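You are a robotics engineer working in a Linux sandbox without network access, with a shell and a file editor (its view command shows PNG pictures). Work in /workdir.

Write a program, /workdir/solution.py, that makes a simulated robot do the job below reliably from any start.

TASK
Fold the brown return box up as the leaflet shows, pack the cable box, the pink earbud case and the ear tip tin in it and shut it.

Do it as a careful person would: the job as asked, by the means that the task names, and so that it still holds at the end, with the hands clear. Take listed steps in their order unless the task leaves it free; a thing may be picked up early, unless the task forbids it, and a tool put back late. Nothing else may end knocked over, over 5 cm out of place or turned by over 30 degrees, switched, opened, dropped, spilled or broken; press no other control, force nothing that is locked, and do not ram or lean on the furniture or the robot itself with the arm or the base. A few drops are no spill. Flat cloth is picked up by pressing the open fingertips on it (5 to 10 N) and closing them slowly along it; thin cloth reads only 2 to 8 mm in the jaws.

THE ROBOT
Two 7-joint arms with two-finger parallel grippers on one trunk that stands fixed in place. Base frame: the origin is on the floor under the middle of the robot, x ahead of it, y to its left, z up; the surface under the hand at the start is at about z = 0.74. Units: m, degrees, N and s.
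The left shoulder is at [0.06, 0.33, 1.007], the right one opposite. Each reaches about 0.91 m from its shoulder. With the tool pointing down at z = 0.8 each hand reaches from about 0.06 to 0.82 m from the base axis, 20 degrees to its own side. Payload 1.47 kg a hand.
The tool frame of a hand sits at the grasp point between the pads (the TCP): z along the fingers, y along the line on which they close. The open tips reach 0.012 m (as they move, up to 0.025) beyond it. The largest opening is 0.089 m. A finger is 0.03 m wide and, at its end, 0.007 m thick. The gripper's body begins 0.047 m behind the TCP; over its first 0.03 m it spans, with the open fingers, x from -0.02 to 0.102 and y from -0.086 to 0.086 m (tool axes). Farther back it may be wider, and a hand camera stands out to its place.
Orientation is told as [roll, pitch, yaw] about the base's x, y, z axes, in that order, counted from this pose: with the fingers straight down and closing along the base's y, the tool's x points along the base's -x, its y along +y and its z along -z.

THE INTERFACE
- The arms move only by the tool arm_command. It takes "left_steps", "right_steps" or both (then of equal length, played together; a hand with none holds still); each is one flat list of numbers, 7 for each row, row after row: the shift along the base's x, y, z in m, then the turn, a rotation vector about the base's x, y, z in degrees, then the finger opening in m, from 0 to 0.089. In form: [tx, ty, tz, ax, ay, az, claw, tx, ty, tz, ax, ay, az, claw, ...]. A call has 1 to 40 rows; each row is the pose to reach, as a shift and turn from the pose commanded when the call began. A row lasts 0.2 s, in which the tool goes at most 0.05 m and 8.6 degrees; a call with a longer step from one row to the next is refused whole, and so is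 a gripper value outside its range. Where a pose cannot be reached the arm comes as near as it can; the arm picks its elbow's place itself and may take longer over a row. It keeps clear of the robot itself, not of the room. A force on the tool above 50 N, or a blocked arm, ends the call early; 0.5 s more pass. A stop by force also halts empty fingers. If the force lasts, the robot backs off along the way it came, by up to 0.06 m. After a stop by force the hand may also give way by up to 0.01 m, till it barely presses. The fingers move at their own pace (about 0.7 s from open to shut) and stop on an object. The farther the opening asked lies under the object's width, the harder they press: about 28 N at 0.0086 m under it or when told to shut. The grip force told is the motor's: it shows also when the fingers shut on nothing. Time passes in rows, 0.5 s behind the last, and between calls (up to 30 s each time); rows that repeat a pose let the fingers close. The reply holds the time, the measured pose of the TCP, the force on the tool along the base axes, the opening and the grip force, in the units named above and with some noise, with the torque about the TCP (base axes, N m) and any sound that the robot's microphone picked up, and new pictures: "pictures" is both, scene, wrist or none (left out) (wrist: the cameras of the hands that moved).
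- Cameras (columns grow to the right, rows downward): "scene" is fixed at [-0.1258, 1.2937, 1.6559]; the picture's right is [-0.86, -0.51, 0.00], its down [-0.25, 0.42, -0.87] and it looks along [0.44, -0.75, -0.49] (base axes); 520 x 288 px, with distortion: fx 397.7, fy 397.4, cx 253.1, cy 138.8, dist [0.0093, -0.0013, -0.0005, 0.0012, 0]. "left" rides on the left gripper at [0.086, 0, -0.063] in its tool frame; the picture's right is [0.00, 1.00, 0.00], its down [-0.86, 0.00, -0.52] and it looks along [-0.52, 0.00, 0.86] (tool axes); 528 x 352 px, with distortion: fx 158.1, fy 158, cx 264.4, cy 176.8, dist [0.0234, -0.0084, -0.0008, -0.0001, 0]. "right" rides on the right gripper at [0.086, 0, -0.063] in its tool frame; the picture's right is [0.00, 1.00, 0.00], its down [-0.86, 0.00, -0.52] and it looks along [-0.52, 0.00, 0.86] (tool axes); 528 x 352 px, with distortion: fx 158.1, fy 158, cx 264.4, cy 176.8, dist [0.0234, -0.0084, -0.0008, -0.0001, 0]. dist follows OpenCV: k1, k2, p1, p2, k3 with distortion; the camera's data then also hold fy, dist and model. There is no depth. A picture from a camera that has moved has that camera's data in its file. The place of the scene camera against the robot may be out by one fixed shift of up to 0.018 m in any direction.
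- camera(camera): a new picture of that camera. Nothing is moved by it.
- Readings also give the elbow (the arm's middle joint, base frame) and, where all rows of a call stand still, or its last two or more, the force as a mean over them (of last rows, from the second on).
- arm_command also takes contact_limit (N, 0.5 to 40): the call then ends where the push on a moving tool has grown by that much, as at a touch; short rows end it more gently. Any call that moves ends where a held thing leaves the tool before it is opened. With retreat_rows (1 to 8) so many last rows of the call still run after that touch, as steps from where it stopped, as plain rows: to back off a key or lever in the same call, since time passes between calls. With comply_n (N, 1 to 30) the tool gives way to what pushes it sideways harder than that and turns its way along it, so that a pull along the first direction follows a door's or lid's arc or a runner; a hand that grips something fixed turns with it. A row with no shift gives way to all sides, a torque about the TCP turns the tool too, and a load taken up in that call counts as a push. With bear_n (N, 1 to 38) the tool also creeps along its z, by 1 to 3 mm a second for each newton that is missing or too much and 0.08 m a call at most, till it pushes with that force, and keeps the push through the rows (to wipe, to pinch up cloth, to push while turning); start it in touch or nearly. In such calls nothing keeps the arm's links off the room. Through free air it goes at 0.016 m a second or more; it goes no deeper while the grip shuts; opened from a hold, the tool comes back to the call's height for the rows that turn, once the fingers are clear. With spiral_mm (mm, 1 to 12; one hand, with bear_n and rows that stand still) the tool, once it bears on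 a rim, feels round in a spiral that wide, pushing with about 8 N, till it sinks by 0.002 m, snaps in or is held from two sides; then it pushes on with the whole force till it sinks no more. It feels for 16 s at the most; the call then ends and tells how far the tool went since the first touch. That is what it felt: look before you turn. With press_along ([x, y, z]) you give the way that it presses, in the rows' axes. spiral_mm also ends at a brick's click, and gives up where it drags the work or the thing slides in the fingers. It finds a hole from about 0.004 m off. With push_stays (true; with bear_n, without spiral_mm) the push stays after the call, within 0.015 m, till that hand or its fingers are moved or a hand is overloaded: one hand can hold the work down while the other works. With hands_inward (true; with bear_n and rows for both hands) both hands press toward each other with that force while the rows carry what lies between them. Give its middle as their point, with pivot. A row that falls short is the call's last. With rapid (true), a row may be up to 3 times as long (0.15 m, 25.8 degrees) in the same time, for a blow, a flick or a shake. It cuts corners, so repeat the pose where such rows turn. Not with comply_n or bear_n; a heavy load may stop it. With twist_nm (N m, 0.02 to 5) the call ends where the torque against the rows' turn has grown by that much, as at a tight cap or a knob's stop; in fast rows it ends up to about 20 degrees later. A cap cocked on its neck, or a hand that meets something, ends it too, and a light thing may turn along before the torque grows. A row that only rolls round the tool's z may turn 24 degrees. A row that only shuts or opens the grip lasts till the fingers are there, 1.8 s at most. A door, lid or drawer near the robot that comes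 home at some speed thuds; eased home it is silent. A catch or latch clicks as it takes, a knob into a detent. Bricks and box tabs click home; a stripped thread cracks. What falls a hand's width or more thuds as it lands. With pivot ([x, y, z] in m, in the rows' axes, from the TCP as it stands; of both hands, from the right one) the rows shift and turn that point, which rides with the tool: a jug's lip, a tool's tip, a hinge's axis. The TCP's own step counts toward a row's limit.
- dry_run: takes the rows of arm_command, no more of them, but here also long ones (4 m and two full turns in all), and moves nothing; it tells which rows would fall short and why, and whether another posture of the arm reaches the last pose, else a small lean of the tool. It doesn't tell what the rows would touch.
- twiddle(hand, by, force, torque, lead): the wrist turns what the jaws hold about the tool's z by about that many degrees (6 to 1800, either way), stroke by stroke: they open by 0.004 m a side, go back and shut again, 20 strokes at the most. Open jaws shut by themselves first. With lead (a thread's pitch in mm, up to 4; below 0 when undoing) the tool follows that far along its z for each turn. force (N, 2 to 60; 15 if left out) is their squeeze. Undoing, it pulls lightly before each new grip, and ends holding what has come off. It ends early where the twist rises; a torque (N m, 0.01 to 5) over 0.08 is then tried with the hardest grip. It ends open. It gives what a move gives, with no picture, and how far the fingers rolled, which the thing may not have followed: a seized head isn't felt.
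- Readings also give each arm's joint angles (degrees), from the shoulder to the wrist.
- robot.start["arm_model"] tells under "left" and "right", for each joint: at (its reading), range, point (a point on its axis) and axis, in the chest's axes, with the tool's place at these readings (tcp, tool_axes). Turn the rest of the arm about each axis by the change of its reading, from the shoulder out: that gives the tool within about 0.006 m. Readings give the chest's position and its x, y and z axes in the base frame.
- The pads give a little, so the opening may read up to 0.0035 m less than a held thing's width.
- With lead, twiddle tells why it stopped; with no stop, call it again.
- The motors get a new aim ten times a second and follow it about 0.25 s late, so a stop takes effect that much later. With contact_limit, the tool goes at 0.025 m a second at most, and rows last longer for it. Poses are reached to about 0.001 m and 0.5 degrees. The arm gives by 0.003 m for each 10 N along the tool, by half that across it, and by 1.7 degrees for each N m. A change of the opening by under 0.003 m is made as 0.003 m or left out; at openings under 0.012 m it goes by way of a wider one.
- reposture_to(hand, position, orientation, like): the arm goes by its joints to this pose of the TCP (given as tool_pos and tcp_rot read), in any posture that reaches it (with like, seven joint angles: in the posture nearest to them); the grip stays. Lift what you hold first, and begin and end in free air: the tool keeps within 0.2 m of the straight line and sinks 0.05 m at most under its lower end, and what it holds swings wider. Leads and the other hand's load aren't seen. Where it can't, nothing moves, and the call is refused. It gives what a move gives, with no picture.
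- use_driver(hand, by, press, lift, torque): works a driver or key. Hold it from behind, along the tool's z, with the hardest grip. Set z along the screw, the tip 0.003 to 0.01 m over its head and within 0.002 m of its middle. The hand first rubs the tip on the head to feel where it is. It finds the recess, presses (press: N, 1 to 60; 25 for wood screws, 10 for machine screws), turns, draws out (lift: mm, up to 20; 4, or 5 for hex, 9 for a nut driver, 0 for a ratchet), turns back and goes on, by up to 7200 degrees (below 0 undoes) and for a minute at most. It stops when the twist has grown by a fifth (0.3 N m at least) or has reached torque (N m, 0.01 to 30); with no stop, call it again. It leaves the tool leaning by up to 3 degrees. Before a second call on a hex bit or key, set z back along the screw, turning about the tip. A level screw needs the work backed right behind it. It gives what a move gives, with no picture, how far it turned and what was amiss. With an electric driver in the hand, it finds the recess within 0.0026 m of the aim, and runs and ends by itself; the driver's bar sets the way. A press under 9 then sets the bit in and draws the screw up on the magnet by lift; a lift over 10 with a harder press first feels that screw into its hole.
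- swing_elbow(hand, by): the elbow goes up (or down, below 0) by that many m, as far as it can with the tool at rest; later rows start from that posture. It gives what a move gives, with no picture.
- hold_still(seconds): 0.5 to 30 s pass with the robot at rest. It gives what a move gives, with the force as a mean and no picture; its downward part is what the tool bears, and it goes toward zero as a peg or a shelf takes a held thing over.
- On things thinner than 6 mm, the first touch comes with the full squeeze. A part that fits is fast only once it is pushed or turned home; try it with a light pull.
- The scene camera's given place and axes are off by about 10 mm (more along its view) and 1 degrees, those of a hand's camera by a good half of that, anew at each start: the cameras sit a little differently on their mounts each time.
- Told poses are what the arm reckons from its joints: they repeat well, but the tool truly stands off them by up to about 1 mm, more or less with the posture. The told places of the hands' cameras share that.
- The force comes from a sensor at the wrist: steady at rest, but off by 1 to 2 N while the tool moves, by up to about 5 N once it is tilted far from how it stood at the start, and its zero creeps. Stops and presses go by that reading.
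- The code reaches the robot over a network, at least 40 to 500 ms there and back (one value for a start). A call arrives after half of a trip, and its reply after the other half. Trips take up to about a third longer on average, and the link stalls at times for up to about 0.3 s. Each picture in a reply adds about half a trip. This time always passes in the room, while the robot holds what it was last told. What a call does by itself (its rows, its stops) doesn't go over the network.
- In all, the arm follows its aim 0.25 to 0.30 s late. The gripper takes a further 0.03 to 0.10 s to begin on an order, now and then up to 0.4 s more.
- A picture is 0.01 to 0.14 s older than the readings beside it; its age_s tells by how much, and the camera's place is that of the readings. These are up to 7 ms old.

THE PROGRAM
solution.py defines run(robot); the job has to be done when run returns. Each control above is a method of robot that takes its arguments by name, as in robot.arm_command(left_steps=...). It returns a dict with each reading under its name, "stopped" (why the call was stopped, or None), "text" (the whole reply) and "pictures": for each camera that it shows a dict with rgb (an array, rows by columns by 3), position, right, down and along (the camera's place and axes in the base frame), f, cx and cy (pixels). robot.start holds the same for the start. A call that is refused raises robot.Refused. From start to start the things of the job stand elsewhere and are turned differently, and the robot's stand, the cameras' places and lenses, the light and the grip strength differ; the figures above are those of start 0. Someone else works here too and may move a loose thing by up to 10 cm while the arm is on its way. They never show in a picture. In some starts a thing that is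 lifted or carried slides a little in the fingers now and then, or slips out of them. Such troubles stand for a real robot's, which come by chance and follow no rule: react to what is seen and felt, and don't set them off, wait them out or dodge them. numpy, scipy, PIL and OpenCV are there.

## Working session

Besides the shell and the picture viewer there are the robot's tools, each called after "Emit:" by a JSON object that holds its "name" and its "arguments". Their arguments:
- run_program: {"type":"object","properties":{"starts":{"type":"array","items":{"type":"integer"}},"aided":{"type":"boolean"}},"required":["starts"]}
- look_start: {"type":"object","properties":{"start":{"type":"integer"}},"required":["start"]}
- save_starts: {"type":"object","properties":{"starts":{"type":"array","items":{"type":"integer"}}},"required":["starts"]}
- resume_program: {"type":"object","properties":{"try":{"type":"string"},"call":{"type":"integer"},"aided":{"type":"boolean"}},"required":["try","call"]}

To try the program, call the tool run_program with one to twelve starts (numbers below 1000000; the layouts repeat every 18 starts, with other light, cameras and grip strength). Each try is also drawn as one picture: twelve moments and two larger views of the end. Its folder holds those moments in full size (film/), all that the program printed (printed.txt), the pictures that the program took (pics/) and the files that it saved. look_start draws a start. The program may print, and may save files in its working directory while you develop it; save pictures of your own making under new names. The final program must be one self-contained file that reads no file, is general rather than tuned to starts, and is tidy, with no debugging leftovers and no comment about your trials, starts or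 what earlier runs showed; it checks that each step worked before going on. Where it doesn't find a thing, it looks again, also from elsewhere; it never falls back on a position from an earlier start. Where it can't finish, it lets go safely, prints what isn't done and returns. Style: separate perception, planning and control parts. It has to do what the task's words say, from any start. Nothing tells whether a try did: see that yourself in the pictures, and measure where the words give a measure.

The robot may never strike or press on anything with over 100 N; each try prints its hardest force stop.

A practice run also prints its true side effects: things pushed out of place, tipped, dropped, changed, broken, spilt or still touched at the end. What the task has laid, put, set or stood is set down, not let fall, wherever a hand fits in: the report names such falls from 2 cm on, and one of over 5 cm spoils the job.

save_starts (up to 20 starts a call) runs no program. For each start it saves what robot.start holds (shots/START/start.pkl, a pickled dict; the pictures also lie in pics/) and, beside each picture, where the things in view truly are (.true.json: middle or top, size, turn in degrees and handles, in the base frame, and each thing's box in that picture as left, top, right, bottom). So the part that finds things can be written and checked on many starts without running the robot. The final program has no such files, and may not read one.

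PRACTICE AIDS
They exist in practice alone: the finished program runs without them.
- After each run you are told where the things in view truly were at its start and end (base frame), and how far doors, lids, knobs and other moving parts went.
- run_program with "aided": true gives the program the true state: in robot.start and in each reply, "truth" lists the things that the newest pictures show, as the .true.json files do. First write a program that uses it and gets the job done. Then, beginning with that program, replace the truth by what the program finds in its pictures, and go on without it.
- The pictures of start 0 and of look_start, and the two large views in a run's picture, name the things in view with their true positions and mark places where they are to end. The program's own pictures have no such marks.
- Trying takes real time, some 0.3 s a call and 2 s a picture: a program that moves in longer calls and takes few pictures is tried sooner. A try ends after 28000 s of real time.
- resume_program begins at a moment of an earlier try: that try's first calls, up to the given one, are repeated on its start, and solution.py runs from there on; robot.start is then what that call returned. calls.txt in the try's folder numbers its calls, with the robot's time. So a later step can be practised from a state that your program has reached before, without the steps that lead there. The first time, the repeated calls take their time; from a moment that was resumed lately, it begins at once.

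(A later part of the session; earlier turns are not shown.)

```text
truly, parts that move: brown return box left front ear turns from 90 (shut) to 0 (open) degrees: -0 at the start, -72.8 to 157.4 on the way, 89.6 at the end; brown return box left side turns from 90 (shut) to 0 (open) degrees: 0 at the start, 0 to 159.1 on the way, 91.3 at the end; brown return box front wall turns from 90 (shut) to 0 (open) degrees: -0 at the start, -0.1 to 90.6 on the way, 89.5 at the end; brown return box wall top turns from 90 (shut) to 0 (open) degrees: -0 at the start, -0 to 98.8 on the way, 83.7 at the end; brown return box inner wall turns from 90 (shut) to 0 (open) degrees: -0 at the start, -0 to 109.5 on the way, 95.5 at the end; brown return box right side turns from 90 (shut) to 0 (open) degrees: 0 at the start, 0 to 159.4 on the way, 91.4 at the end; brown return box left back ear turns from 90 (shut) to 0 (open) degrees: 0 at the start, -72.8 to 160.1 on the way, 89.5 at the end; brown return box right front ear turns from 90 (shut) to 0 (open) degrees: -0 at the start, -73.8 to 162.3 on the way, 89.6 at the end

start 23: the program ran to its end; ended at 811 s after 326 calls; force stops 0; side effects: none; picture: runs/056_start23/film.png
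truly, at the start (base frame, m): brown return box middle [0.447, -0.126, 0.741], turned -57.0 degrees; cable box middle [0.445, -0.36, 0.749], turned -34.0 degrees; brown return box inside top [0.448, -0.125, 0.743], turned -57.0 degrees; pink earbud case middle [0.405, 0.154, 0.751], turned -12.0 degrees; ear tip tin middle [0.581, -0.331, 0.748], turned 22.0 degrees; brown return box left back ear middle [0.457, 0.019, 0.741], turned to 0.0 degrees (shut 90.0, open 0.0); brown return box left lid wing middle [0.534, 0.055, 0.741], turned to 0.0 degrees (shut 90.0, open 0.0); brown return box left side middle [0.384, -0.028, 0.741], turned to 0.0 degrees (shut 90.0, open 0.0); brown return box back wall middle [0.52, -0.079, 0.741], turned to -0.0 degrees (shut 90.0, open 0.0); brown return box right front ear middle [0.436, -0.271, 0.741], turned to -0.0 degrees (shut 90.0, open 0.0); brown return box lid middle [0.589, -0.035, 0.741], turned to -0.0 degrees (shut 90.0, open 0.0); brown return box left front ear middle [0.31, -0.075, 0.741], turned to -0.0 degrees (shut 90.0, open 0.0); green narrow plug middle [0.529, 0.258, 0.744], turned -90.0 degrees; brown return box lid flap middle [0.653, 0.006, 0.741], turned to 0.0 degrees (shut 90.0, open 0.0); brown return box right side middle [0.51, -0.224, 0.741], turned to -0.0 degrees (shut 90.0, open 0.0); green lead middle [0.42, 0.284, 0.742]
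truly, at the end (base frame, m): brown return box inside top [0.504, 0.009, 0.743], turned -180.0 degrees; green lead middle [0.42, 0.284, 0.742]; green wide plug middle [0.53, 0.31, 0.744], turned -90.0 degrees; blue lead middle [0.42, 0.402, 0.742]; green narrow plug middle [0.529, 0.258, 0.744], turned -90.0 degrees; blue narrow plug middle [0.529, 0.376, 0.744], turned -90.0 degrees; blue wide plug middle [0.53, 0.428, 0.744], turned -90.0 degrees; brown return box wall top middle [0.504, 0.069, 0.792], turned to 83.5 degrees (shut 90.0, open 0.0); brown return box front wall middle [0.504, 0.072, 0.767], turned to 89.5 degrees (shut 90.0, open 0.0); brown return box back wall middle [0.504, -0.052, 0.767], turned to 87.4 degrees (shut 90.0, open 0.0); brown return box inner wall middle [0.504, 0.065, 0.768], turned to 95.6 degrees (shut 90.0, open 0.0); brown return box lid flap middle [0.504, 0.061, 0.772], turned to 87.6 degrees (shut 90.0, open 0.0); repaired phone middle [0.701, 0.336, 0.783], turned -90.0 degrees; repaired phone middle [0.701, 0.252, 0.783], turned -90.0 degrees; brown return box lid middle [0.504, 0.003, 0.792], turned to 92.0 degrees (shut 90.0, open 0.0); brown return box right lid wing middle [0.419, 0.006, 0.774], turned to 94.4 degrees (shut 90.0, open 0.0)
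truly, parts that move: brown return box left back ear turns from 90 (shut) to 0 (open) degrees: 0 at the start, -72 to 159.9 on the way, 89.5 at the end; brown return box left lid wing turns from 90 (shut) to 0 (open) degrees: 0 at the start, 0 to 162.5 on the way, 94.4 at the end; brown return box left side turns from 90 (shut) to 0 (open) degrees: 0 at the start, 0 to 158.9 on the way, 91.4 at the end; brown return box back wall turns from 90 (shut) to 0 (open) degrees: -0 at the start, -1.4 to 90.5 on the way, 87.4 at the end; brown return box right front ear turns from 90 (shut) to 0 (open) degrees: -0 at the start, -71.1 to 159.5 on the way, 89.6 at the end; brown return box lid turns from 90 (shut) to 0 (open) degrees: -0 at the start, -0.2 to 92 on the way, 92 at the end; brown return box left front ear turns from 90 (shut) to 0 (open) degrees: -0 at the start, -72.1 to 158.9 on the way, 89.6 at the end; brown return box lid flap turns from 90 (shut) to 0 (open) degrees: 0 at the start, 0 to 106.7 on the way, 87.6 at the end

start 25: the program ran to its end; ended at 844 s after 339 calls; force stops 0; side effects: none; picture: runs/056_start25/film.png
truly, at the start (base frame, m): brown return box middle [0.424, 0.017, 0.741], turned -72.0 degrees; cable box middle [0.414, -0.201, 0.749], turned -50.0 degrees; brown return box inside top [0.426, 0.017, 0.743], turned -72.0 degrees; pink earbud case middle [0.332, 0.221, 0.751], turned -81.0 degrees; ear tip tin middle [0.304, -0.174, 0.748], turned -15.0 degrees; brown return box left back ear middle [0.471, 0.154, 0.741], turned to 0.0 degrees (shut 90.0, open 0.0); brown return box left side middle [0.389, 0.128, 0.741], turned to 0.0 degrees (shut 90.0, open 0.0); brown return box right side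 middle [0.46, -0.094, 0.741], turned to 0.0 degrees (shut 90.0, open 0.0); brown return box right front ear middle [0.377, -0.121, 0.741], turned to -0.0 degrees (shut 90.0, open 0.0); brown return box left lid wing middle [0.555, 0.169, 0.741], turned to 0.0 degrees (shut 90.0, open 0.0); brown return box back wall middle [0.507, 0.043, 0.741], turned to -0.0 degrees (shut 90.0, open 0.0); brown return box left front ear middle [0.306, 0.101, 0.741], turned to -0.0 degrees (shut 90.0, open 0.0); brown return box right back ear middle [0.542, -0.068, 0.741], turned to 0.0 degrees (shut 90.0, open 0.0); brown return box lid middle [0.585, 0.068, 0.741], turned to -0.0 degrees (shut 90.0, open 0.0); brown return box front wall middle [0.342, -0.01, 0.741], turned to -0.0 degrees (shut 90.0, open 0.0); brown return box wall top middle [0.315, -0.018, 0.741], turned to -0.0 degrees (shut 90.0, open 0.0)
truly, at the end (base frame, m): brown return box inside top [0.503, 0.021, 0.743], turned -178.0 degrees; green narrow plug middle [0.479, 0.408, 0.744], turned -90.0 degrees; green lead middle [0.369, 0.434, 0.742]; green wide plug middle [0.48, 0.46, 0.744], turned -90.0 degrees; repaired phone middle [0.651, 0.402, 0.783], turned -90.0 degrees; brown return box wall top middle [0.501, 0.081, 0.792], turned to 84.1 degrees (shut 90.0, open 0.0); blue narrow plug middle [0.479, 0.526, 0.744], turned -90.0 degrees; brown return box back wall middle [0.505, -0.04, 0.767], turned to 87.4 degrees (shut 90.0, open 0.0); brown return box front wall middle [0.501, 0.084, 0.767], turned to 89.5 degrees (shut 90.0, open 0.0); brown return box inner wall middle [0.501, 0.077, 0.768], turned to 95.1 degrees (shut 90.0, open 0.0); brown return box lid flap middle [0.502, 0.073, 0.772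], turned to 87.6 degrees (shut 90.0, open 0.0); blue lead middle [0.37, 0.552, 0.742]; repaired phone middle [0.651, 0.486, 0.783], turned -90.0 degrees; brown return box lid middle [0.503, 0.016, 0.792], turned to 92.0 degrees (shut 90.0, open 0.0); brown return box right lid wing middle [0.418, 0.016, 0.774], turned to 94.7 degrees (shut 90.0, open 0.0); brown return box right side middle [0.412, 0.02, 0.767], turned to 91.4 degrees (shut 90.0, open 0.0)
truly, parts that move: brown return box left back ear turns from 90 (shut) to 0 (open) degrees: 0 at the start, -73.5 to 158.5 on the way, 89.5 at the end; brown return box left side turns from 90 (shut) to 0 (open) degrees: 0 at the start, 0 to 159.3 on the way, 91.4 at the end; brown return box right side turns from 90 (shut) to 0 (open) degrees: 0 at the start, 0 to 158.7 on the way, 91.4 at the end; brown return box right front ear turns from 90 (shut) to 0 (open) degrees: -0 at the start, -71.7 to 161.4 on the way, 89.6 at the end; brown return box left lid wing turns from 90 (shut) to 0 (open) degrees: 0 at the start, 0 to 162.6 on the way, 94.6 at the end; brown return box back wall turns from 90 (shut) to 0 (open) degrees: -0 at the start, -1.3 to 90.5 on the way, 87.4 at the end; brown return box left front ear turns from 90 (shut) to 0 (open) degrees: -0 at the start, -73.6 to 156.8 on the way, 89.6 at the end; brown return box right back ear turns from 90 (shut) to 0 (open) degrees: 0 at the start, -71.7 to 159.1 on the way, 89.5 at the end

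start 26: the program ran to its end; ended at 865 s after 357 calls; force stops 0; side effects: none; picture: runs/056_start26/film.png
truly, at the start (base frame, m): brown return box middle [0.431, -0.007, 0.741], turned -63.0 degrees; cable box middle [0.549, -0.223, 0.749], turned 19.0 degrees; brown return box inside top [0.433, -0.006, 0.743], turned -63.0 degrees; pink earbud case middle [0.457, 0.219, 0.751], turned -46.0 degrees; ear tip tin middle [0.652, -0.107, 0.748], turned -77.0 degrees; brown return box left back ear middle [0.455, 0.136, 0.741], turned to 0.0 degrees (shut 90.0, open 0.0); brown return box left side middle [0.378, 0.097, 0.741], turned to 0.0 degrees (shut 90.0, open 0.0); brown return box left lid wing middle [0.535, 0.165, 0.741], turned to 0.0 degrees (shut 90.0, open 0.0); brown return box right front ear middle [0.407, -0.151, 0.741], turned to -0.0 degrees (shut 90.0, open 0.0); brown return box back wall middle [0.508, 0.033, 0.741], turned to -0.0 degrees (shut 90.0, open 0.0); brown return box right side middle [0.485, -0.111, 0.741], turned to -0.0 degrees (shut 90.0, open 0.0); brown return box left front ear middle [0.3, 0.057, 0.741], turned to -0.0 degrees (shut 90.0, open 0.0); brown return box lid middle [0.581, 0.07, 0.741], turned to -0.0 degrees (shut 90.0, open 0.0); brown return box front wall middle [0.354, -0.047, 0.741], turned to -0.0 degrees (shut 90.0, open 0.0); brown return box wall top middle [0.329, -0.06, 0.741], turned to -0.0 degrees (shut 90.0, open 0.0); brown return box inner wall middle [0.304, -0.072, 0.741], turned to -0.0 degrees (shut 90.0, open 0.0)
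truly, at the end (base frame, m): brown return box inside top [0.504, 0.025, 0.743], turned 180.0 degrees; green lead middle [0.419, 0.434, 0.742]; green narrow plug middle [0.529, 0.408, 0.744], turned -90.0 degrees; green wide plug middle [0.53, 0.46, 0.744], turned -90.0 degrees; brown return box wall top middle [0.504, 0.085, 0.792], turned to 84.8 degrees (shut 90.0, open 0.0); brown return box back wall middle [0.503, -0.036, 0.767], turned to 87.5 degrees (shut 90.0, open 0.0); brown return box front wall middle [0.504, 0.088, 0.767], turned to 89.5 degrees (shut 90.0, open 0.0); brown return box inner wall middle [0.504, 0.081, 0.768], turned to 94.4 degrees (shut 90.0, open 0.0); brown return box lid flap middle [0.504, 0.077, 0.77], turned to 86.6 degrees (shut 90.0, open 0.0); blue lead middle [0.42, 0.552, 0.742]; repaired phone middle [0.701, 0.402, 0.783], turned -90.0 degrees; brown return box lid middle [0.504, 0.019, 0.791], turned to 93.0 degrees (shut 90.0, open 0.0); brown return box right side middle [0.413, 0.027, 0.767], turned to 91.4 degrees (shut 90.0, open 0.0); repaired phone middle [0.701, 0.486, 0.783], turned -90.0 degrees; brown return box left lid wing middle [0.589, 0.021, 0.773], turned to 94.6 degrees (shut 90.0, open 0.0); duster middle [0.533, -0.566, 0.761], its own corners [[0.491, -0.483, 0.751], [0.53, -0.535, 0.741], [0.633, -0.622, 0.754], [0.497, -0.492, 0.762]], 21% lying open
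truly, parts that move: brown return box left back ear turns from 90 (shut) to 0 (open) degrees: 0 at the start, -73.3 to 160.7 on the way, 89.5 at the end; brown return box left side turns from 90 (shut) to 0 (open) degrees: 0 at the start, 0 to 159.2 on the way, 91.4 at the end; brown return box left lid wing turns from 90 (shut) to 0 (open) degrees: 0 at the start, 0 to 162.4 on the way, 94.6 at the end; brown return box right front ear turns from 90 (shut) to 0 (open) degrees: -0 at the start, -72.4 to 159.1 on the way, 89.6 at the end; brown return box back wall turns from 90 (shut) to 0 (open) degrees: -0 at the start, -1.1 to 90.5 on the way, 87.5 at the end; brown return box right side turns from 90 (shut) to 0 (open) degrees: -0 at the start, -0 to 159 on the way, 91.4 at the end; brown return box left front ear turns from 90 (shut) to 0 (open) degrees: -0 at the start, -73.3 to 158.3 on the way, 89.6 at the end; brown return box lid turns from 90 (shut) to 0 (open) degrees: -0 at the start, -0.2 to 93.1 on the way, 93 at the end

start 27: the program ran to its end; ended at 834 s after 340 calls; force stops 0; side effects: none; picture: runs/056_start27/film.png
truly, at the start (base frame, m): brown return box middle [0.499, -0.136, 0.741], turned -64.0 degrees; cable box middle [0.651, -0.302, 0.749], turned -105.0 degrees; brown return box inside top [0.501, -0.135, 0.743], turned -64.0 degrees; pink earbud case middle [0.451, 0.182, 0.751], turned 70.0 degrees; ear tip tin middle [0.422, -0.342, 0.748], turned 170.0 degrees; brown return box right front ear middle [0.472, -0.279, 0.741], turned to -0.0 degrees (shut 90.0, open 0.0); brown return box left side middle [0.448, -0.031, 0.741], turned to -0.0 degrees (shut 90.0, open 0.0); brown return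 box left front ear middle [0.369, -0.07, 0.741], turned to -0.0 degrees (shut 90.0, open 0.0); brown return box left back ear middle [0.525, 0.007, 0.741], turned to 0.0 degrees (shut 90.0, open 0.0); brown return box right side middle [0.55, -0.241, 0.741], turned to 0.0 degrees (shut 90.0, open 0.0); brown return box inner wall middle [0.371, -0.199, 0.741], turned to -0.0 degrees (shut 90.0, open 0.0); green lead middle [0.469, 0.284, 0.742]; brown return box wall top middle [0.396, -0.187, 0.741], turned to -0.0 degrees (shut 90.0, open 0.0); brown return box left lid wing middle [0.606, 0.034, 0.741], turned to 0.0 degrees (shut 90.0, open 0.0); duster middle [0.583, -0.716, 0.761], its own corners [[0.541, -0.633, 0.751], [0.58, -0.685, 0.741], [0.683, -0.772, 0.754], [0.547, -0.642, 0.762]], 21% lying open; brown return box front wall middle [0.421, -0.174, 0.741], turned to -0.0 degrees (shut 90.0, open 0.0)
truly, at the end (base frame, m): brown return box inside top [0.514, 0.01, 0.743], turned 180.0 degrees; green lead middle [0.469, 0.284, 0.742]; blue lead middle [0.47, 0.402, 0.742]; green wide plug middle [0.58, 0.31, 0.744], turned -90.0 degrees; green narrow plug middle [0.579, 0.258, 0.744], turned -90.0 degrees; blue narrow plug middle [0.579, 0.376, 0.744], turned -90.0 degrees; blue wide plug middle [0.58, 0.428, 0.744], turned -90.0 degrees; brown return box wall top middle [0.514, 0.07, 0.792], turned to 84.2 degrees (shut 90.0, open 0.0); brown return box back wall middle [0.514, -0.051, 0.767], turned to 87.5 degrees (shut 90.0, open 0.0); brown return box front wall middle [0.514, 0.073, 0.767], turned to 89.5 degrees (shut 90.0, open 0.0); brown return box inner wall middle [0.514, 0.066, 0.768], turned to 94.9 degrees (shut 90.0, open 0.0);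 brown return box lid flap middle [0.514, 0.061, 0.771], turned to 87.0 degrees (shut 90.0, open 0.0); brown return box lid middle [0.514, 0.004, 0.791], turned to 92.6 degrees (shut 90.0, open 0.0); brown return box right side middle [0.423, 0.012, 0.767], turned to 91.4 degrees (shut 90.0, open 0.0); repaired phone middle [0.751, 0.336, 0.783], turned -90.0 degrees; repaired phone middle [0.751, 0.252, 0.783], turned -90.0 degrees
truly, parts that move: brown return box right front ear turns from 90 (shut) to 0 (open) degrees: -0 at the start, -71.7 to 157.5 on the way, 89.6 at the end; brown return box left side turns from 90 (shut) to 0 (open) degrees: -0 at the start, -0 to 158.9 on the way, 91.4 at the end; brown return box left front ear turns from 90 (shut) to 0 (open) degrees: -0 at the start, -72.1 to 158 on the way, 89.6 at the end; brown return box left back ear turns from 90 (shut) to 0 (open) degrees: 0 at the start, -72 to 160.6 on the way, 89.5 at the end; brown return box right side turns from 90 (shut) to 0 (open) degrees: 0 at the start, 0 to 158.8 on the way, 91.4 at the end; brown return box inner wall turns from 90 (shut) to 0 (open) degrees: -0 at the start, -0 to 109.1 on the way, 94.9 at the end; brown return box wall top turns from 90 (shut) to 0 (open) degrees: -0 at the start, -0 to 98.9 on the way, 84.2 at the end; brown return box left lid wing turns from 90 (shut) to 0 (open) degrees: 0 at the start, 0 to 162.8 on the way, 94.5 at the end

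start 28: the program ran to its end; ended at 898 s after 339 calls; force stops 0; side effects: none; picture: runs/056_start28/film.png
truly, at the start (base frame, m): brown return box middle [0.487, 0.007, 0.741], turned -72.0 degrees; cable box middle [0.381, -0.27, 0.749], turned 175.0 degrees; brown return box inside top [0.489, 0.007, 0.743], turned -72.0 degrees; pink earbud case middle [0.428, 0.248, 0.751], turned -151.0 degrees; ear tip tin middle [0.67, -0.169, 0.748], turned -50.0 degrees; brown return box left side middle [0.451, 0.118, 0.741], turned to 0.0 degrees (shut 90.0, open 0.0); brown return box left front ear middle [0.368, 0.091, 0.741], turned to -0.0 degrees (shut 90.0, open 0.0); brown return box left back ear middle [0.533, 0.144, 0.741], turned to 0.0 degrees (shut 90.0, open 0.0); brown return box right front ear middle [0.44, -0.131, 0.741], turned to -0.0 degrees (shut 90.0, open 0.0); brown return box right side middle [0.523, -0.104, 0.741], turned to 0.0 degrees (shut 90.0, open 0.0); brown return box front wall middle [0.405, -0.02, 0.741], turned to -0.0 degrees (shut 90.0, open 0.0); brown return box back wall middle [0.57, 0.034, 0.741], turned to -0.0 degrees (shut 90.0, open 0.0); brown return box left lid wing middle [0.618, 0.16, 0.741], turned to 0.0 degrees (shut 90.0, open 0.0); brown return box wall top middle [0.378, -0.029, 0.741], turned to -0.0 degrees (shut 90.0, open 0.0); brown return box inner wall middle [0.351, -0.037, 0.741], turned to -0.0 degrees (shut 90.0, open 0.0); brown return box right back ear middle [0.605, -0.077, 0.741], turned to 0.0 degrees (shut 90.0, open 0.0)
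truly, at the end (base frame, m): brown return box inside top [0.503, 0.024, 0.743], turned -179.0 degrees; green lead middle [0.419, 0.384, 0.742]; green narrow plug middle [0.529, 0.358, 0.744], turned -90.0 degrees; green wide plug middle [0.53, 0.41, 0.744], turned -90.0 degrees; blue lead middle [0.42, 0.502, 0.742]; blue narrow plug middle [0.529, 0.476, 0.744], turned -90.0 degrees; brown return box wall top middle [0.502, 0.084, 0.792], turned to 82.9 degrees (shut 90.0, open 0.0); brown return box back wall middle [0.503, -0.037, 0.767], turned to 87.5 degrees (shut 90.0, open 0.0); brown return box front wall middle [0.502, 0.087, 0.767], turned to 89.5 degrees (shut 90.0, open 0.0); brown return box inner wall middle [0.502, 0.08, 0.768], turned to 96.2 degrees (shut 90.0, open 0.0); blue wide plug middle [0.53, 0.528, 0.744], turned -90.0 degrees; repaired phone middle [0.701, 0.352, 0.783], turned -90.0 degrees; brown return box lid middle [0.503, 0.018, 0.791], turned to 92.7 degrees (shut 90.0, open 0.0); repaired phone middle [0.701, 0.436, 0.783], turned -90.0 degrees; brown return box right side middle [0.412, 0.024, 0.767], turned to 91.3 degrees (shut 90.0, open 0.0); brown return box left lid wing middle [0.588, 0.022, 0.773], turned to 94.7 degrees (shut 90.0, open 0.0)
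truly, parts that move: brown return box left side turns from 90 (shut) to 0 (open) degrees: 0 at the start, 0 to 158.8 on the way, 91.3 at the end; brown return box left front ear turns from 90 (shut) to 0 (open) degrees: -0 at the start, -72.1 to 157.5 on the way, 89.6 at the end; brown return box left back ear turns from 90 (shut) to 0 (open) degrees: 0 at the start, -72 to 160.4 on the way, 89.5 at the end; brown return box right front ear turns from 90 (shut) to 0 (open) degrees: -0 at the start, -71.2 to 159.5 on the way, 89.6 at the end; brown return box right side turns from 90 (shut) to 0 (open) degrees: 0 at the start, 0 to 158.6 on the way, 91.3 at the end; brown return box front wall turns from 90 (shut) to 0 (open) degrees: -0 at the start, -0.1 to 90.7 on the way, 89.5 at the end; brown return box back wall turns from 90 (shut) to 0 (open) degrees: -0 at the start, -1.3 to 90.5 on the way, 87.5 at the end; brown return box left lid wing turns from 90 (shut) to 0 (open) degrees: 0 at the start, 0 to 161.8 on the way, 94.7 at the end

start 31: the program ran to its end; ended at 817 s after 340 calls; force stops 0; side effects: none; picture: runs/056_start31/film.png
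truly, at the start (base frame, m): brown return box middle [0.435, -0.039, 0.741], turned -115.0 degrees; cable box middle [0.46, -0.249, 0.749], turned -28.0 degrees; brown return box inside top [0.437, -0.039, 0.743], turned -115.0 degrees; pink earbud case middle [0.323, 0.188, 0.751], turned -126.0 degrees; ear tip tin middle [0.376, -0.232, 0.748], turned 103.0 degrees; brown return box right back ear middle [0.465, -0.18, 0.741], turned to 0.0 degrees (shut 90.0, open 0.0); brown return box right lid wing middle [0.547, -0.206, 0.741], turned to 0.0 degrees (shut 90.0, open 0.0); brown return box left front ear middle [0.404, 0.104, 0.741], turned to -0.0 degrees (shut 90.0, open 0.0); brown return box right side middle [0.387, -0.145, 0.741], turned to 0.0 degrees (shut 90.0, open 0.0); brown return box front wall middle [0.356, -0.002, 0.741], turned to -0.0 degrees (shut 90.0, open 0.0); brown return box wall top middle [0.33, 0.009, 0.741], turned to -0.0 degrees (shut 90.0, open 0.0); brown return box inner wall middle [0.305, 0.021, 0.741], turned to -0.0 degrees (shut 90.0, open 0.0); brown return box left side middle [0.484, 0.068, 0.741], turned to 0.0 degrees (shut 90.0, open 0.0); brown return box lid middle [0.588, -0.109, 0.741], turned to -0.0 degrees (shut 90.0, open 0.0); brown return box left back ear middle [0.562, 0.031, 0.741], turned to 0.0 degrees (shut 90.0, open 0.0); brown return box back wall middle [0.514, -0.075, 0.741], turned to -0.0 degrees (shut 90.0, open 0.0)
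truly, at the end (base frame, m): brown return box inside top [0.504, 0.026, 0.743], turned 179.0 degrees; green narrow plug middle [0.479, 0.358, 0.744], turned -90.0 degrees; green lead middle [0.369, 0.384, 0.742]; green wide plug middle [0.48, 0.41, 0.744], turned -90.0 degrees; blue narrow plug middle [0.479, 0.476, 0.744], turned -90.0 degrees; repaired phone middle [0.651, 0.352, 0.783], turned -90.0 degrees; blue lead middle [0.37, 0.502, 0.742]; brown return box wall top middle [0.505, 0.086, 0.792], turned to 83.3 degrees (shut 90.0, open 0.0); blue wide plug middle [0.48, 0.528, 0.744], turned -90.0 degrees; brown return box back wall middle [0.503, -0.035, 0.767], turned to 87.5 degrees (shut 90.0, open 0.0); brown return box front wall middle [0.505, 0.09, 0.767], turned to 89.5 degrees (shut 90.0, open 0.0); repaired phone middle [0.651, 0.436, 0.783], turned -90.0 degrees; brown return box inner wall middle [0.505, 0.083, 0.768], turned to 95.8 degrees (shut 90.0, open 0.0); brown return box lid flap middle [0.505, 0.078, 0.77], turned to 86.8 degrees (shut 90.0, open 0.0); brown return box lid middle [0.504, 0.021, 0.791], turned to 92.9 degrees (shut 90.0, open 0.0); brown return box right side middle [0.413, 0.029, 0.767], turned to 91.3 degrees (shut 90.0, open 0.0)
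truly, parts that move: brown return box right back ear turns from 90 (shut) to 0 (open) degrees: 0 at the start, -74.4 to 160.8 on the way, 89.5 at the end; brown return box right lid wing turns from 90 (shut) to 0 (open) degrees: 0 at the start, 0 to 162.5 on the way, 94.5 at the end; brown return box left front ear turns from 90 (shut) to 0 (open) degrees: -0 at the start, -70.7 to 159.4 on the way, 89.6 at the end; brown return box right side turns from 90 (shut) to 0 (open) degrees: 0 at the start, 0 to 159.5 on the way, 91.3 at the end; brown return box front wall turns from 90 (shut) to 0 (open) degrees: -0 at the start, -0.1 to 90.6 on the way, 89.5 at the end; brown return box wall top turns from 90 (shut) to 0 (open) degrees: -0 at the start, -0 to 98.6 on the way, 83.3 at the end; brown return box inner wall turns from 90 (shut) to 0 (open) degrees: -0 at the start, -0 to 109 on the way, 95.8 at the end; brown return box left side turns from 90 (shut) to 0 (open) degrees: 0 at the start, 0 to 158.4 on the way, 91.2 at the end

start 33: the program ran to its end; ended at 774 s after 338 calls; force stops 0; side effects: none; picture: runs/056_start33/film.png
truly, at the start (base frame, m): brown return box middle [0.457, 0.022, 0.741], turned -82.0 degrees; cable box middle [0.579, -0.162, 0.749], turned 64.0 degrees; brown return box inside top [0.459, 0.022, 0.743], turned -82.0 degrees; pink earbud case middle [0.434, 0.263, 0.751], turned 13.0 degrees; ear tip tin middle [0.469, -0.174, 0.748], turned 39.0 degrees; brown return box right side middle [0.473, -0.094, 0.741], turned to -0.0 degrees (shut 90.0, open 0.0); brown return box right front ear middle [0.386, -0.105, 0.741], turned to -0.0 degrees (shut 90.0, open 0.0); brown return box left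 side middle [0.442, 0.137, 0.741], turned to 0.0 degrees (shut 90.0, open 0.0); brown return box left front ear middle [0.355, 0.126, 0.741], turned to -0.0 degrees (shut 90.0, open 0.0); brown return box left back ear middle [0.527, 0.149, 0.741], turned to 0.0 degrees (shut 90.0, open 0.0); brown return box right back ear middle [0.558, -0.082, 0.741], turned to 0.0 degrees (shut 90.0, open 0.0); brown return box front wall middle [0.371, 0.01, 0.741], turned to -0.0 degrees (shut 90.0, open 0.0); brown return box back wall middle [0.543, 0.033, 0.741], turned to -0.0 degrees (shut 90.0, open 0.0); brown return box wall top middle [0.343, 0.007, 0.741], turned to -0.0 degrees (shut 90.0, open 0.0); brown return box inner wall middle [0.316, 0.003, 0.741], turned to -0.0 degrees (shut 90.0, open 0.0); brown return box left lid wing middle [0.613, 0.149, 0.741], turned to 0.0 degrees (shut 90.0, open 0.0)
truly, at the end (base frame, m): brown return box inside top [0.511, 0.022, 0.743], turned -179.0 degrees; green lead middle [0.469, 0.484, 0.742]; green narrow plug middle [0.579, 0.458, 0.744], turned -90.0 degrees; brown return box wall top middle [0.51, 0.082, 0.792], turned to 83.0 degrees (shut 90.0, open 0.0); brown return box back wall middle [0.512, -0.039, 0.767], turned to 87.5 degrees (shut 90.0, open 0.0); brown return box front wall middle [0.51, 0.085, 0.767], turned to 89.5 degrees (shut 90.0, open 0.0); brown return box inner wall middle [0.51, 0.078, 0.768], turned to 96.2 degrees (shut 90.0, open 0.0); brown return box lid flap middle [0.51, 0.074, 0.771], turned to 87.2 degrees (shut 90.0, open 0.0); green wide plug middle [0.58, 0.51, 0.744], turned -90.0 degrees; brown return box lid middle [0.511, 0.016, 0.792], turned to 92.5 degrees (shut 90.0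, open 0.0); brown return box right side middle [0.42, 0.022, 0.767], turned to 91.4 degrees (shut 90.0, open 0.0); duster middle [0.583, -0.516, 0.761], its own corners [[0.541, -0.433, 0.751], [0.58, -0.485, 0.741], [0.683, -0.572, 0.754], [0.547, -0.442, 0.762]], 21% lying open; blue lead middle [0.47, 0.602, 0.742]; brown return box left lid wing middle [0.597, 0.02, 0.773], turned to 94.5 degrees (shut 90.0, open 0.0); brown return box left side middle [0.602, 0.024, 0.767], turned to 91.4 degrees (shut 90.0, open 0.0); repaired phone middle [0.751, 0.452, 0.783], turned -90.0 degrees
truly, parts that move: brown return box right side turns from 90 (shut) to 0 (open) degrees: -0 at the start, -0 to 159.1 on the way, 91.4 at the end; brown return box right front ear turns from 90 (shut) to 0 (open) degrees: -0 at the start, -72.9 to 160.1 on the way, 89.6 at the end; brown return box left side turns from 90 (shut) to 0 (open) degrees: 0 at the start, 0 to 159.1 on the way, 91.4 at the end; brown return box left front ear turns from 90 (shut) to 0 (open) degrees: -0 at the start, -72.9 to 158.3 on the way, 89.6 at the end; brown return box left back ear turns from 90 (shut) to 0 (open) degrees: 0 at the start, -72.9 to 160.8 on the way, 89.5 at the end; brown return box right back ear turns from 90 (shut) to 0 (open) degrees: 0 at the start, -72.8 to 159.6 on the way, 89.5 at the end; brown return box front wall turns from 90 (shut) to 0 (open) degrees: -0 at the start, -0 to 90.5 on the way, 89.5 at the end; brown return box back wall turns from 90 (shut) to 0 (open) degrees: -0 at the start, -0.4 to 90.5 on the way, 87.5 at the end

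start 34: the program ran to its end; ended at 781 s after 342 calls; force stops 0; side effects: none; picture: runs/056_start34/film.png
truly, at the start (base frame, m): brown return box middle [0.573, -0.144, 0.741], turned -76.0 degrees; cable box middle [0.733, -0.306, 0.749], turned 100.0 degrees; brown return box inside top [0.575, -0.144, 0.743], turned -76.0 degrees; pink earbud case middle [0.64, 0.113, 0.751], turned 5.0 degrees; ear tip tin middle [0.401, -0.34, 0.748], turned 43.0 degrees; brown return box left front ear middle [0.46, -0.053, 0.741], turned to -0.0 degrees (shut 90.0, open 0.0); brown return box left side middle [0.545, -0.031, 0.741], turned to 0.0 degrees (shut 90.0, open 0.0); brown return box inner wall middle [0.435, -0.179, 0.741], turned to -0.0 degrees (shut 90.0, open 0.0); brown return box wall top middle [0.462, -0.173, 0.741], turned to -0.0 degrees (shut 90.0, open 0.0); brown return box right front ear middle [0.517, -0.279, 0.741], turned to -0.0 degrees (shut 90.0, open 0.0); brown return box front wall middle [0.489, -0.166, 0.741], turned to -0.0 degrees (shut 90.0, open 0.0); brown return box left back ear middle [0.629, -0.01, 0.741], turned to 0.0 degrees (shut 90.0, open 0.0); brown return box right side middle [0.602, -0.258, 0.741], turned to 0.0 degrees (shut 90.0, open 0.0); brown return box back wall middle [0.658, -0.123, 0.741], turned to -0.0 degrees (shut 90.0, open 0.0); brown return box left lid wing middle [0.714, 0.0, 0.741], turned to 0.0 degrees (shut 90.0, open 0.0)
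truly, at the end (base frame, m): brown return box middle [0.511, 0.025, 0.741], turned 179.0 degrees; brown return box inside top [0.51, 0.024, 0.743], turned 179.0 degrees; green lead middle [0.469, 0.334, 0.742]; blue lead middle [0.47, 0.452, 0.742]; green narrow plug middle [0.579, 0.308, 0.744], turned -90.0 degrees; green wide plug middle [0.58, 0.36, 0.744], turned -90.0 degrees; blue narrow plug middle [0.579, 0.426, 0.744], turned -90.0 degrees; brown return box wall top middle [0.511, 0.084, 0.792], turned to 83.4 degrees (shut 90.0, open 0.0); brown return box back wall middle [0.51, -0.037, 0.767], turned to 87.4 degrees (shut 90.0, open 0.0); blue wide plug middle [0.58, 0.478, 0.744], turned -90.0 degrees; brown return box front wall middle [0.511, 0.087, 0.767], turned to 89.5 degrees (shut 90.0, open 0.0); brown return box inner wall middle [0.511, 0.08, 0.768], turned to 95.7 degrees (shut 90.0, open 0.0); brown return box lid flap middle [0.511, 0.075, 0.772], turned to 87.8 degrees (shut 90.0, open 0.0); brown return box lid middle [0.51, 0.018, 0.792], turned to 91.8 degrees (shut 90.0, open 0.0); brown return box right side middle [0.42, 0.026, 0.767], turned to 91.4 degrees (shut 90.0, open 0.0); repaired phone middle [0.751, 0.302, 0.783], turned -90.0 degrees
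truly, parts that move: brown return box left front ear turns from 90 (shut) to 0 (open) degrees: -0 at the start, -69.1 to 158.9 on the way, 89.6 at the end; brown return box left side turns from 90 (shut) to 0 (open) degrees: 0 at the start, 0 to 157.9 on the way, 91.4 at the end; brown return box inner wall turns from 90 (shut) to 0 (open) degrees: -0 at the start, -0 to 109.8 on the way, 95.7 at the end; brown return box wall top turns from 90 (shut) to 0 (open) degrees: -0 at the start, -0 to 98.5 on the way, 83.4 at the end; brown return box right front ear turns from 90 (shut) to 0 (open) degrees: -0 at the start, -70 to 158.5 on the way, 89.6 at the end; brown return box front wall turns from 90 (shut) to 0 (open) degrees: -0 at the start, -0.1 to 90.5 on the way, 89.5 at the end; brown return box left back ear turns from 90 (shut) to 0 (open) degrees: 0 at the start, -69.1 to 161 on the way, 89.5 at the end; brown return box right side turns from 90 (shut) to 0 (open) degrees: 0 at the start, 0 to 158.2 on the way, 91.4 at the end

start 35: the program ran to its end; ended at 825 s after 335 calls; force stops 0; side effects: none; picture: runs/056_start35/film.png
truly, at the start (base frame, m): brown return box middle [0.382, -0.115, 0.741], turned -89.0 degrees; cable box middle [0.632, -0.359, 0.749], turned 6.0 degrees; brown return box inside top [0.384, -0.115, 0.743], turned -89.0 degrees; pink earbud case middle [0.373, 0.125, 0.751], turned 87.0 degrees; ear tip tin middle [0.505, -0.321, 0.748], turned 172.0 degrees; brown return box left back ear middle [0.465, 0.004, 0.741], turned to 0.0 degrees (shut 90.0, open 0.0); brown return box left side middle [0.379, 0.002, 0.741], turned to 0.0 degrees (shut 90.0, open 0.0); brown return box left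 lid wing middle [0.55, -0.005, 0.741], turned to 0.0 degrees (shut 90.0, open 0.0); brown return box back wall middle [0.469, -0.113, 0.741], turned to -0.0 degrees (shut 90.0, open 0.0); brown return box lid middle [0.55, -0.111, 0.741], turned to -0.0 degrees (shut 90.0, open 0.0); brown return box left front ear middle [0.292, 0.0, 0.741], turned to -0.0 degrees (shut 90.0, open 0.0); brown return box lid flap middle [0.627, -0.109, 0.741], turned to -0.0 degrees (shut 90.0, open 0.0); brown return box front wall middle [0.295, -0.117, 0.741], turned to -0.0 degrees (shut 90.0, open 0.0); brown return box right side middle [0.385, -0.231, 0.741], turned to 0.0 degrees (shut 90.0, open 0.0); brown return box wall top middle [0.267, -0.118, 0.741], turned to -0.0 degrees (shut 90.0, open 0.0); brown return box right back ear middle [0.471, -0.229, 0.741], turned to 0.0 degrees (shut 90.0, open 0.0)
truly, at the end (base frame, m): brown return box inside top [0.483, 0.0, 0.743], turned 179.0 degrees; green wide plug middle [0.48, 0.31, 0.744], turned -90.0 degrees; green narrow plug middle [0.479, 0.258, 0.744], turned -90.0 degrees; green lead middle [0.369, 0.284, 0.742]; blue narrow plug middle [0.479, 0.376, 0.744], turned -90.0 degrees; blue lead middle [0.37, 0.402, 0.742]; blue wide plug middle [0.48, 0.428, 0.744], turned -90.0 degrees; repaired phone middle [0.651, 0.252, 0.783], turned -90.0 degrees; repaired phone middle [0.651, 0.336, 0.783], turned -90.0 degrees; brown return box wall top middle [0.484, 0.06, 0.792], turned to 83.0 degrees (shut 90.0, open 0.0); brown return box back wall middle [0.481, -0.061, 0.767], turned to 87.4 degrees (shut 90.0, open 0.0); brown return box front wall middle [0.484, 0.063, 0.767], turned to 89.5 degrees (shut 90.0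, open 0.0); brown return box inner wall middle [0.484, 0.056, 0.768], turned to 96.1 degrees (shut 90.0, open 0.0); brown return box lid flap middle [0.484, 0.052, 0.774], turned to 88.5 degrees (shut 90.0, open 0.0); repaired phone middle [0.651, 0.42, 0.783], turned -90.0 degrees; brown return box lid middle [0.482, -0.006, 0.793], turned to 90.9 degrees (shut 90.0, open 0.0)
truly, parts that move: brown return box left back ear turns from 90 (shut) to 0 (open) degrees: 0 at the start, -72.1 to 160.3 on the way, 89.5 at the end; brown return box left side turns from 90 (shut) to 0 (open) degrees: 0 at the start, 0 to 158.9 on the way, 91.4 at the end; brown return box left lid wing turns from 90 (shut) to 0 (open) degrees: 0 at the start, 0 to 162.9 on the way, 95.2 at the end; brown return box back wall turns from 90 (shut) to 0 (open) degrees: -0 at the start, -1.1 to 90.5 on the way, 87.4 at the end; brown return box lid turns from 90 (shut) to 0 (open) degrees: -0 at the start, -0.4 to 90.9 on the way, 90.9 at the end; brown return box left front ear turns from 90 (shut) to 0 (open) degrees: -0 at the start, -72.2 to 157.9 on the way, 89.6 at the end; brown return box lid flap turns from 90 (shut) to 0 (open) degrees: -0 at the start, -0 to 107.1 on the way, 88.5 at the end; brown return box front wall turns from 90 (shut) to 0 (open) degrees: -0 at the start, -0.1 to 90.5 on the way, 89.5 at the end
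```

```bash
cd /workdir; for d in runs/056_*; do echo "== $d"; grep -a -E '^[a-zA-Z]|stopped|reach|None|stray' $d/out.txt | cut -c1-170; done
```

```text
== runs/056_start18
[0] find the box and the things call 0 t=0 cpu=0 None (38,-16,-6) (85,-50,-18)
  #173 lock_inner_wall:372 L e(0,1,10) F(-3,-1,4)  stopped in row 40 (left hand): the held thing left the tool; the commanded pose is now the measured one 
  stray 0.000
DONE t=803
== runs/056_start19
[0] find the box and the things call 0 t=0 cpu=0 None (62,-24,-11) (116,-89,-42)
  #173 lock_inner_wall:372 L e(2,1,6)  stopped in row 40 (left hand): the held thing left the tool; the commanded pose is now the measured one 
  #332 shut_lid:577  stopped in row 5 (right hand): the held thing left the tool; the commanded pose is now the measured one 
  stray 0.002
DONE t=882
== runs/056_start20
[0] find the box and the things call 0 t=0 cpu=0 None (50,-11,-3) (74,-41,-27)
  stray 0.000
DONE t=796
== runs/056_start23
[0] find the box and the things call 0 t=0 cpu=0 None (29,5,0) (-57,38,20)
  stray 0.000
DONE t=810
== runs/056_start25
[0] find the box and the things call 0 t=0 cpu=0 None (40,-13,-3) (83,-52,-17)
  #325 shut_lid:575  stopped in row 4 (right hand): the held thing left the tool; the commanded pose is now the measured one 
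  stray 0.000
DONE t=844
== runs/056_start26
[0] find the box and the things call 0 t=0 cpu=0 None (39,-15,-5) (83,-48,-20)
  #186 lock_inner_wall:372 L e(1,2,4)  stopped in row 40 (left hand): the held thing left the tool; the commanded pose is now the measured one 
  #345 shut_lid:577  stopped in row 4 (right hand): the held thing left the tool; the commanded pose is now the measured one 
  stray 0.000
DONE t=865
== runs/056_start27
[0] find the box and the things call 0 t=0 cpu=0 None (47,-8,-2) (-76,52,17)
  #173 lock_inner_wall:372 L e(1,2,6)  stopped in row 40 (left hand): the held thing left the tool; the commanded pose is now the measured one 
  stray 0.011
DONE t=833
== runs/056_start28
[0] find the box and the things call 0 t=0 cpu=0 None (40,-13,-3) (82,-49,-21)
  stray 0.000
DONE t=898
== runs/056_start31
[0] find the box and the things call 0 t=0 cpu=0 None (42,-4,-1) (70,-57,-29)
  #173 lock_inner_wall:372 L e(1,2,6) F(-1,-1,4)  stopped in row 40 (left hand): the held thing left the tool; the commanded pose is now the measured one 
  #328 shut_lid:577  stopped in row 4 (right hand): the held thing left the tool; the commanded pose is now the measured one 
  stray 0.000
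DONE t=817
== runs/056_start33
[0] find the box and the things call 0 t=0 cpu=0 None (40,-13,-2) (84,-52,-15)
  #326 shut_lid:577  stopped in row 4 (right hand): the held thing left the tool; the commanded pose is now the measured one 
  stray 0.015
DONE t=774
== runs/056_start34
[0] find the box and the things call 0 t=0 cpu=0 None (26,12,-1) (74,-41,-27)
  #160 lock_inner_wall:372 L e(2,2,5)  stopped in row 40 (left hand): the held thing left the tool; the commanded pose is now the measured one 
pack the cable box: the jaws missed the cable box
  stray 0.000
DONE t=781
== runs/056_start35
[0] find the box and the things call 0 t=0 cpu=0 None (22,18,-3) (-62,40,22)
  stray 0.000
DONE t=824
```

View /workdir/runs/056_start35/film.png

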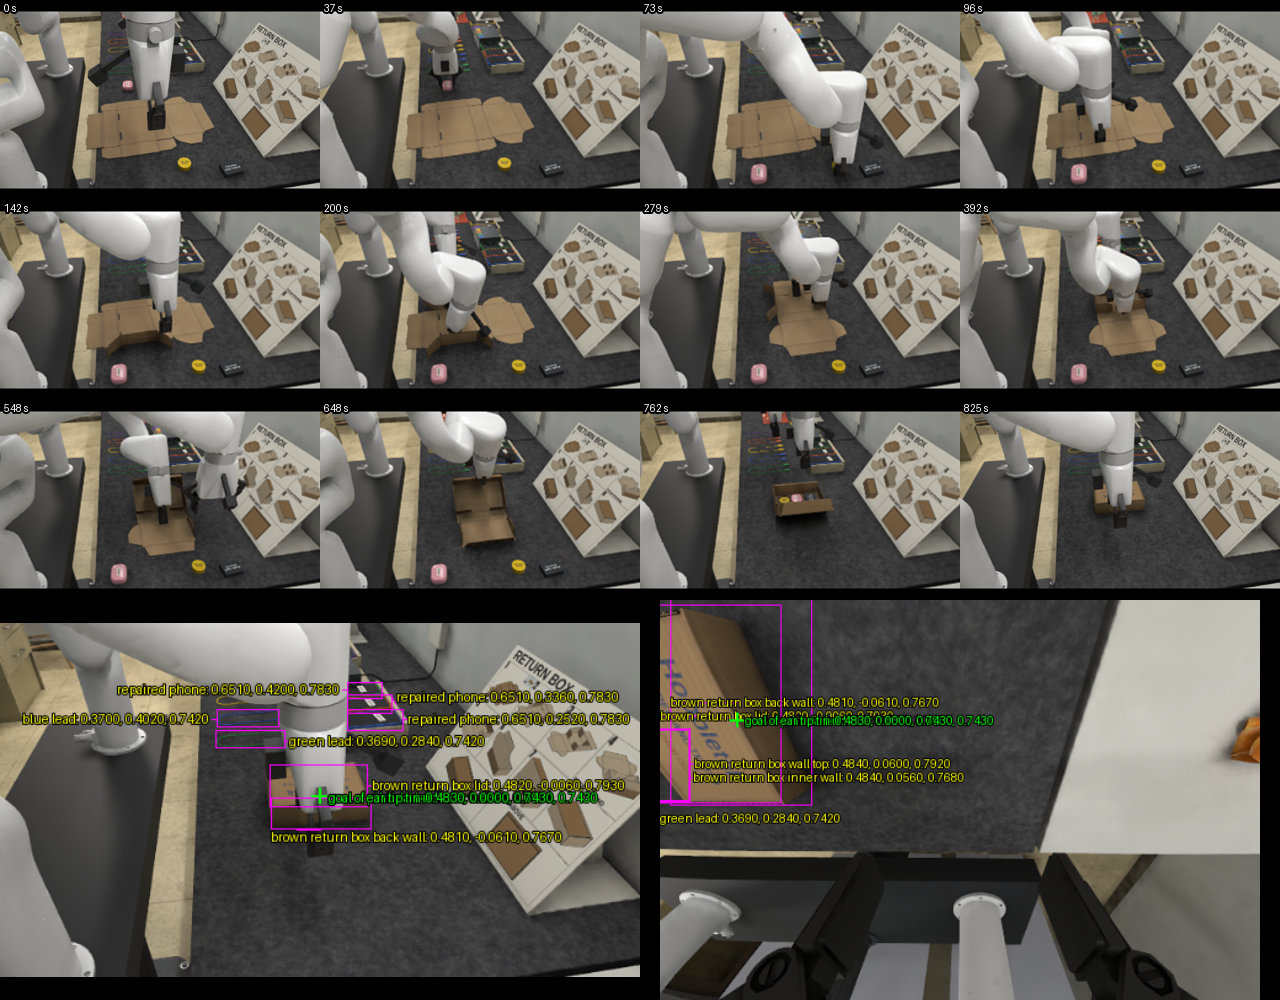

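```bash
cd /workdir && sed -n '/^\[12\]/,$p' runs/056_start34/out.txt | cut -c1-200; for d in runs/056_*; do echo "== $d"; grep -a -E 'note_things|mv[0-9]{2,}|unwind|q0\.[0-5]' $d/out.txt | cut -c1-130; done
```

```text
[12] raise the back wall call 247 t=573 cpu=31 (511,26,-90) (31,10,36) (-12,18,-2)
  #249 travel L e(-7,-8,-25)  
  #252 see R q0.88 mv3.9 err(0,-1,-1) bw=-2 tip=38 | 
  #255 grip_front_wall:405 R w9.7  
  #256 swing_tray:411 R w9.7  
  #260 see R q0.81 mv2.2 err(-1,-1,-1) bw=36 tip=-4 | IW=96
[13] pack the cable box call 260 t=602 cpu=34 (509,24,-91) (14,-11,-4) (25,12,-5)
  #263 sight_closely cable box (733,-306,100) err(0,0,0)
pack the cable box: the jaws missed the cable box
  #273 see L q0.73 mv1.9 err(-2,1,-1)  | 
  #273 see R q0.87 mv2.2 err(-3,1,-1)  | 
  #273 note_things cable box (652,-261,97) err(0,0,0)
  #278 sight_closely cable box (653,-261,98) err(1,0,1)
  #281 pick:502 R w55.7  
  #282 put:509 R w55.7  
  #284 set_down 0.3
  #289 see R q0.76 mv5.1 err(-1,-2,0) bw=36 | 
[14] pack the earbud case call 289 t=657 cpu=38 (508,24,-90) (16,-13,-5) (30,8,-4)
  #292 sight_closely earbud case (620,243,5) err(0,-1,0)
  #295 pick:502 L w43.9  
  #296 put:509 L w43.7  
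  #298 set_down 1.3
  #303 see L q0.69 mv3.9 err(-1,0,-1) bw=35 | 
[15] pack the ear tip tin call 303 t=689 cpu=40 (510,24,-91) (27,7,-2) (14,-4,-1)
  #306 sight_closely ear tip tin (399,-340,20) err(-2,0,0)
  #309 pick:502 R w38.0  
  #310 put:509 R w38.0  
  #311 put:509 R w38.0  
  #313 set_down 0.7
  #318 see R q0.74 mv1.6 err(-1,0,-1) bw=36 | 
[16] shut the lid call 318 t=722 cpu=42 (510,24,-91) (10,-7,-3) (40,-3,2)
  #321 see L q0.70 mv1.3 err(0,0,-1) bw=36 | 
  #325 shut_lid:567 L e(1,1,8) F(0,-2,12)  
  #326 shut_lid:570 L e(1,1,7) F(-2,-3,13)  
  #327 shut_lid:571 L e(-1,2,7) F(-3,-3,14)  
  #328 shut_lid:572 L e(-1,2,7) F(-3,-3,14)  
  #331 shut_lid:575 R e(1,2,4) F(4,-2,6) w84.9  
  #332 shut_lid:576 R e(0,2,3) F(3,-1,5)  
  #337 see L q0.70 mv4.1 err(-1,2,0)  | LB=90 BW=87 LID=92 FL=88
  stray 0.000
DONE t=781

== runs/056_start18
  #116 unwind right (75,-36,-52,128,-28,78,35) -> (9,-20,0,129,0,70,10) 3s
== runs/056_start19
  #116 unwind right (75,-35,-52,128,-28,78,34) -> (10,-20,0,129,0,70,10) 4s
== runs/056_start20
  #94 unwind right (-93,47,123,126,-38,85,44) -> (9,-20,1,129,0,70,10) 5s
== runs/056_start23
  #95 unwind right (-41,-28,41,129,19,73,-9) -> (7,-20,0,130,0,70,8) 3s
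== runs/056_start25
  #107 unwind right (-29,-24,33,129,14,72,-2) -> (9,-20,0,129,0,70,10) 3s
== runs/056_start26
  #120 unwind right (-39,-27,41,128,18,74,-7) -> (9,-20,0,129,0,70,10) 3s
== runs/056_start27
  #116 unwind right (71,-35,-51,128,-27,78,32) -> (8,-20,0,129,0,71,8) 3s
== runs/056_start28
  #225 unwind right (136,24,-150,129,12,71,-20) -> (-8,-20,0,129,0,70,-9) 5s
== runs/056_start31
  #107 unwind right (-100,40,126,127,-32,80,39) -> (9,-20,0,129,0,70,10) 5s
== runs/056_start33
== runs/056_start34
  #103 unwind right (134,30,-134,128,22,75,-10) -> (10,-20,0,129,0,70,10) 4s
  #273 note_things cable box (652,-261,97) err(0,0,0)
== runs/056_start35
  #107 unwind right (-30,-24,31,129,13,72,-5) -> (6,-20,0,130,0,70,6) 3s
```

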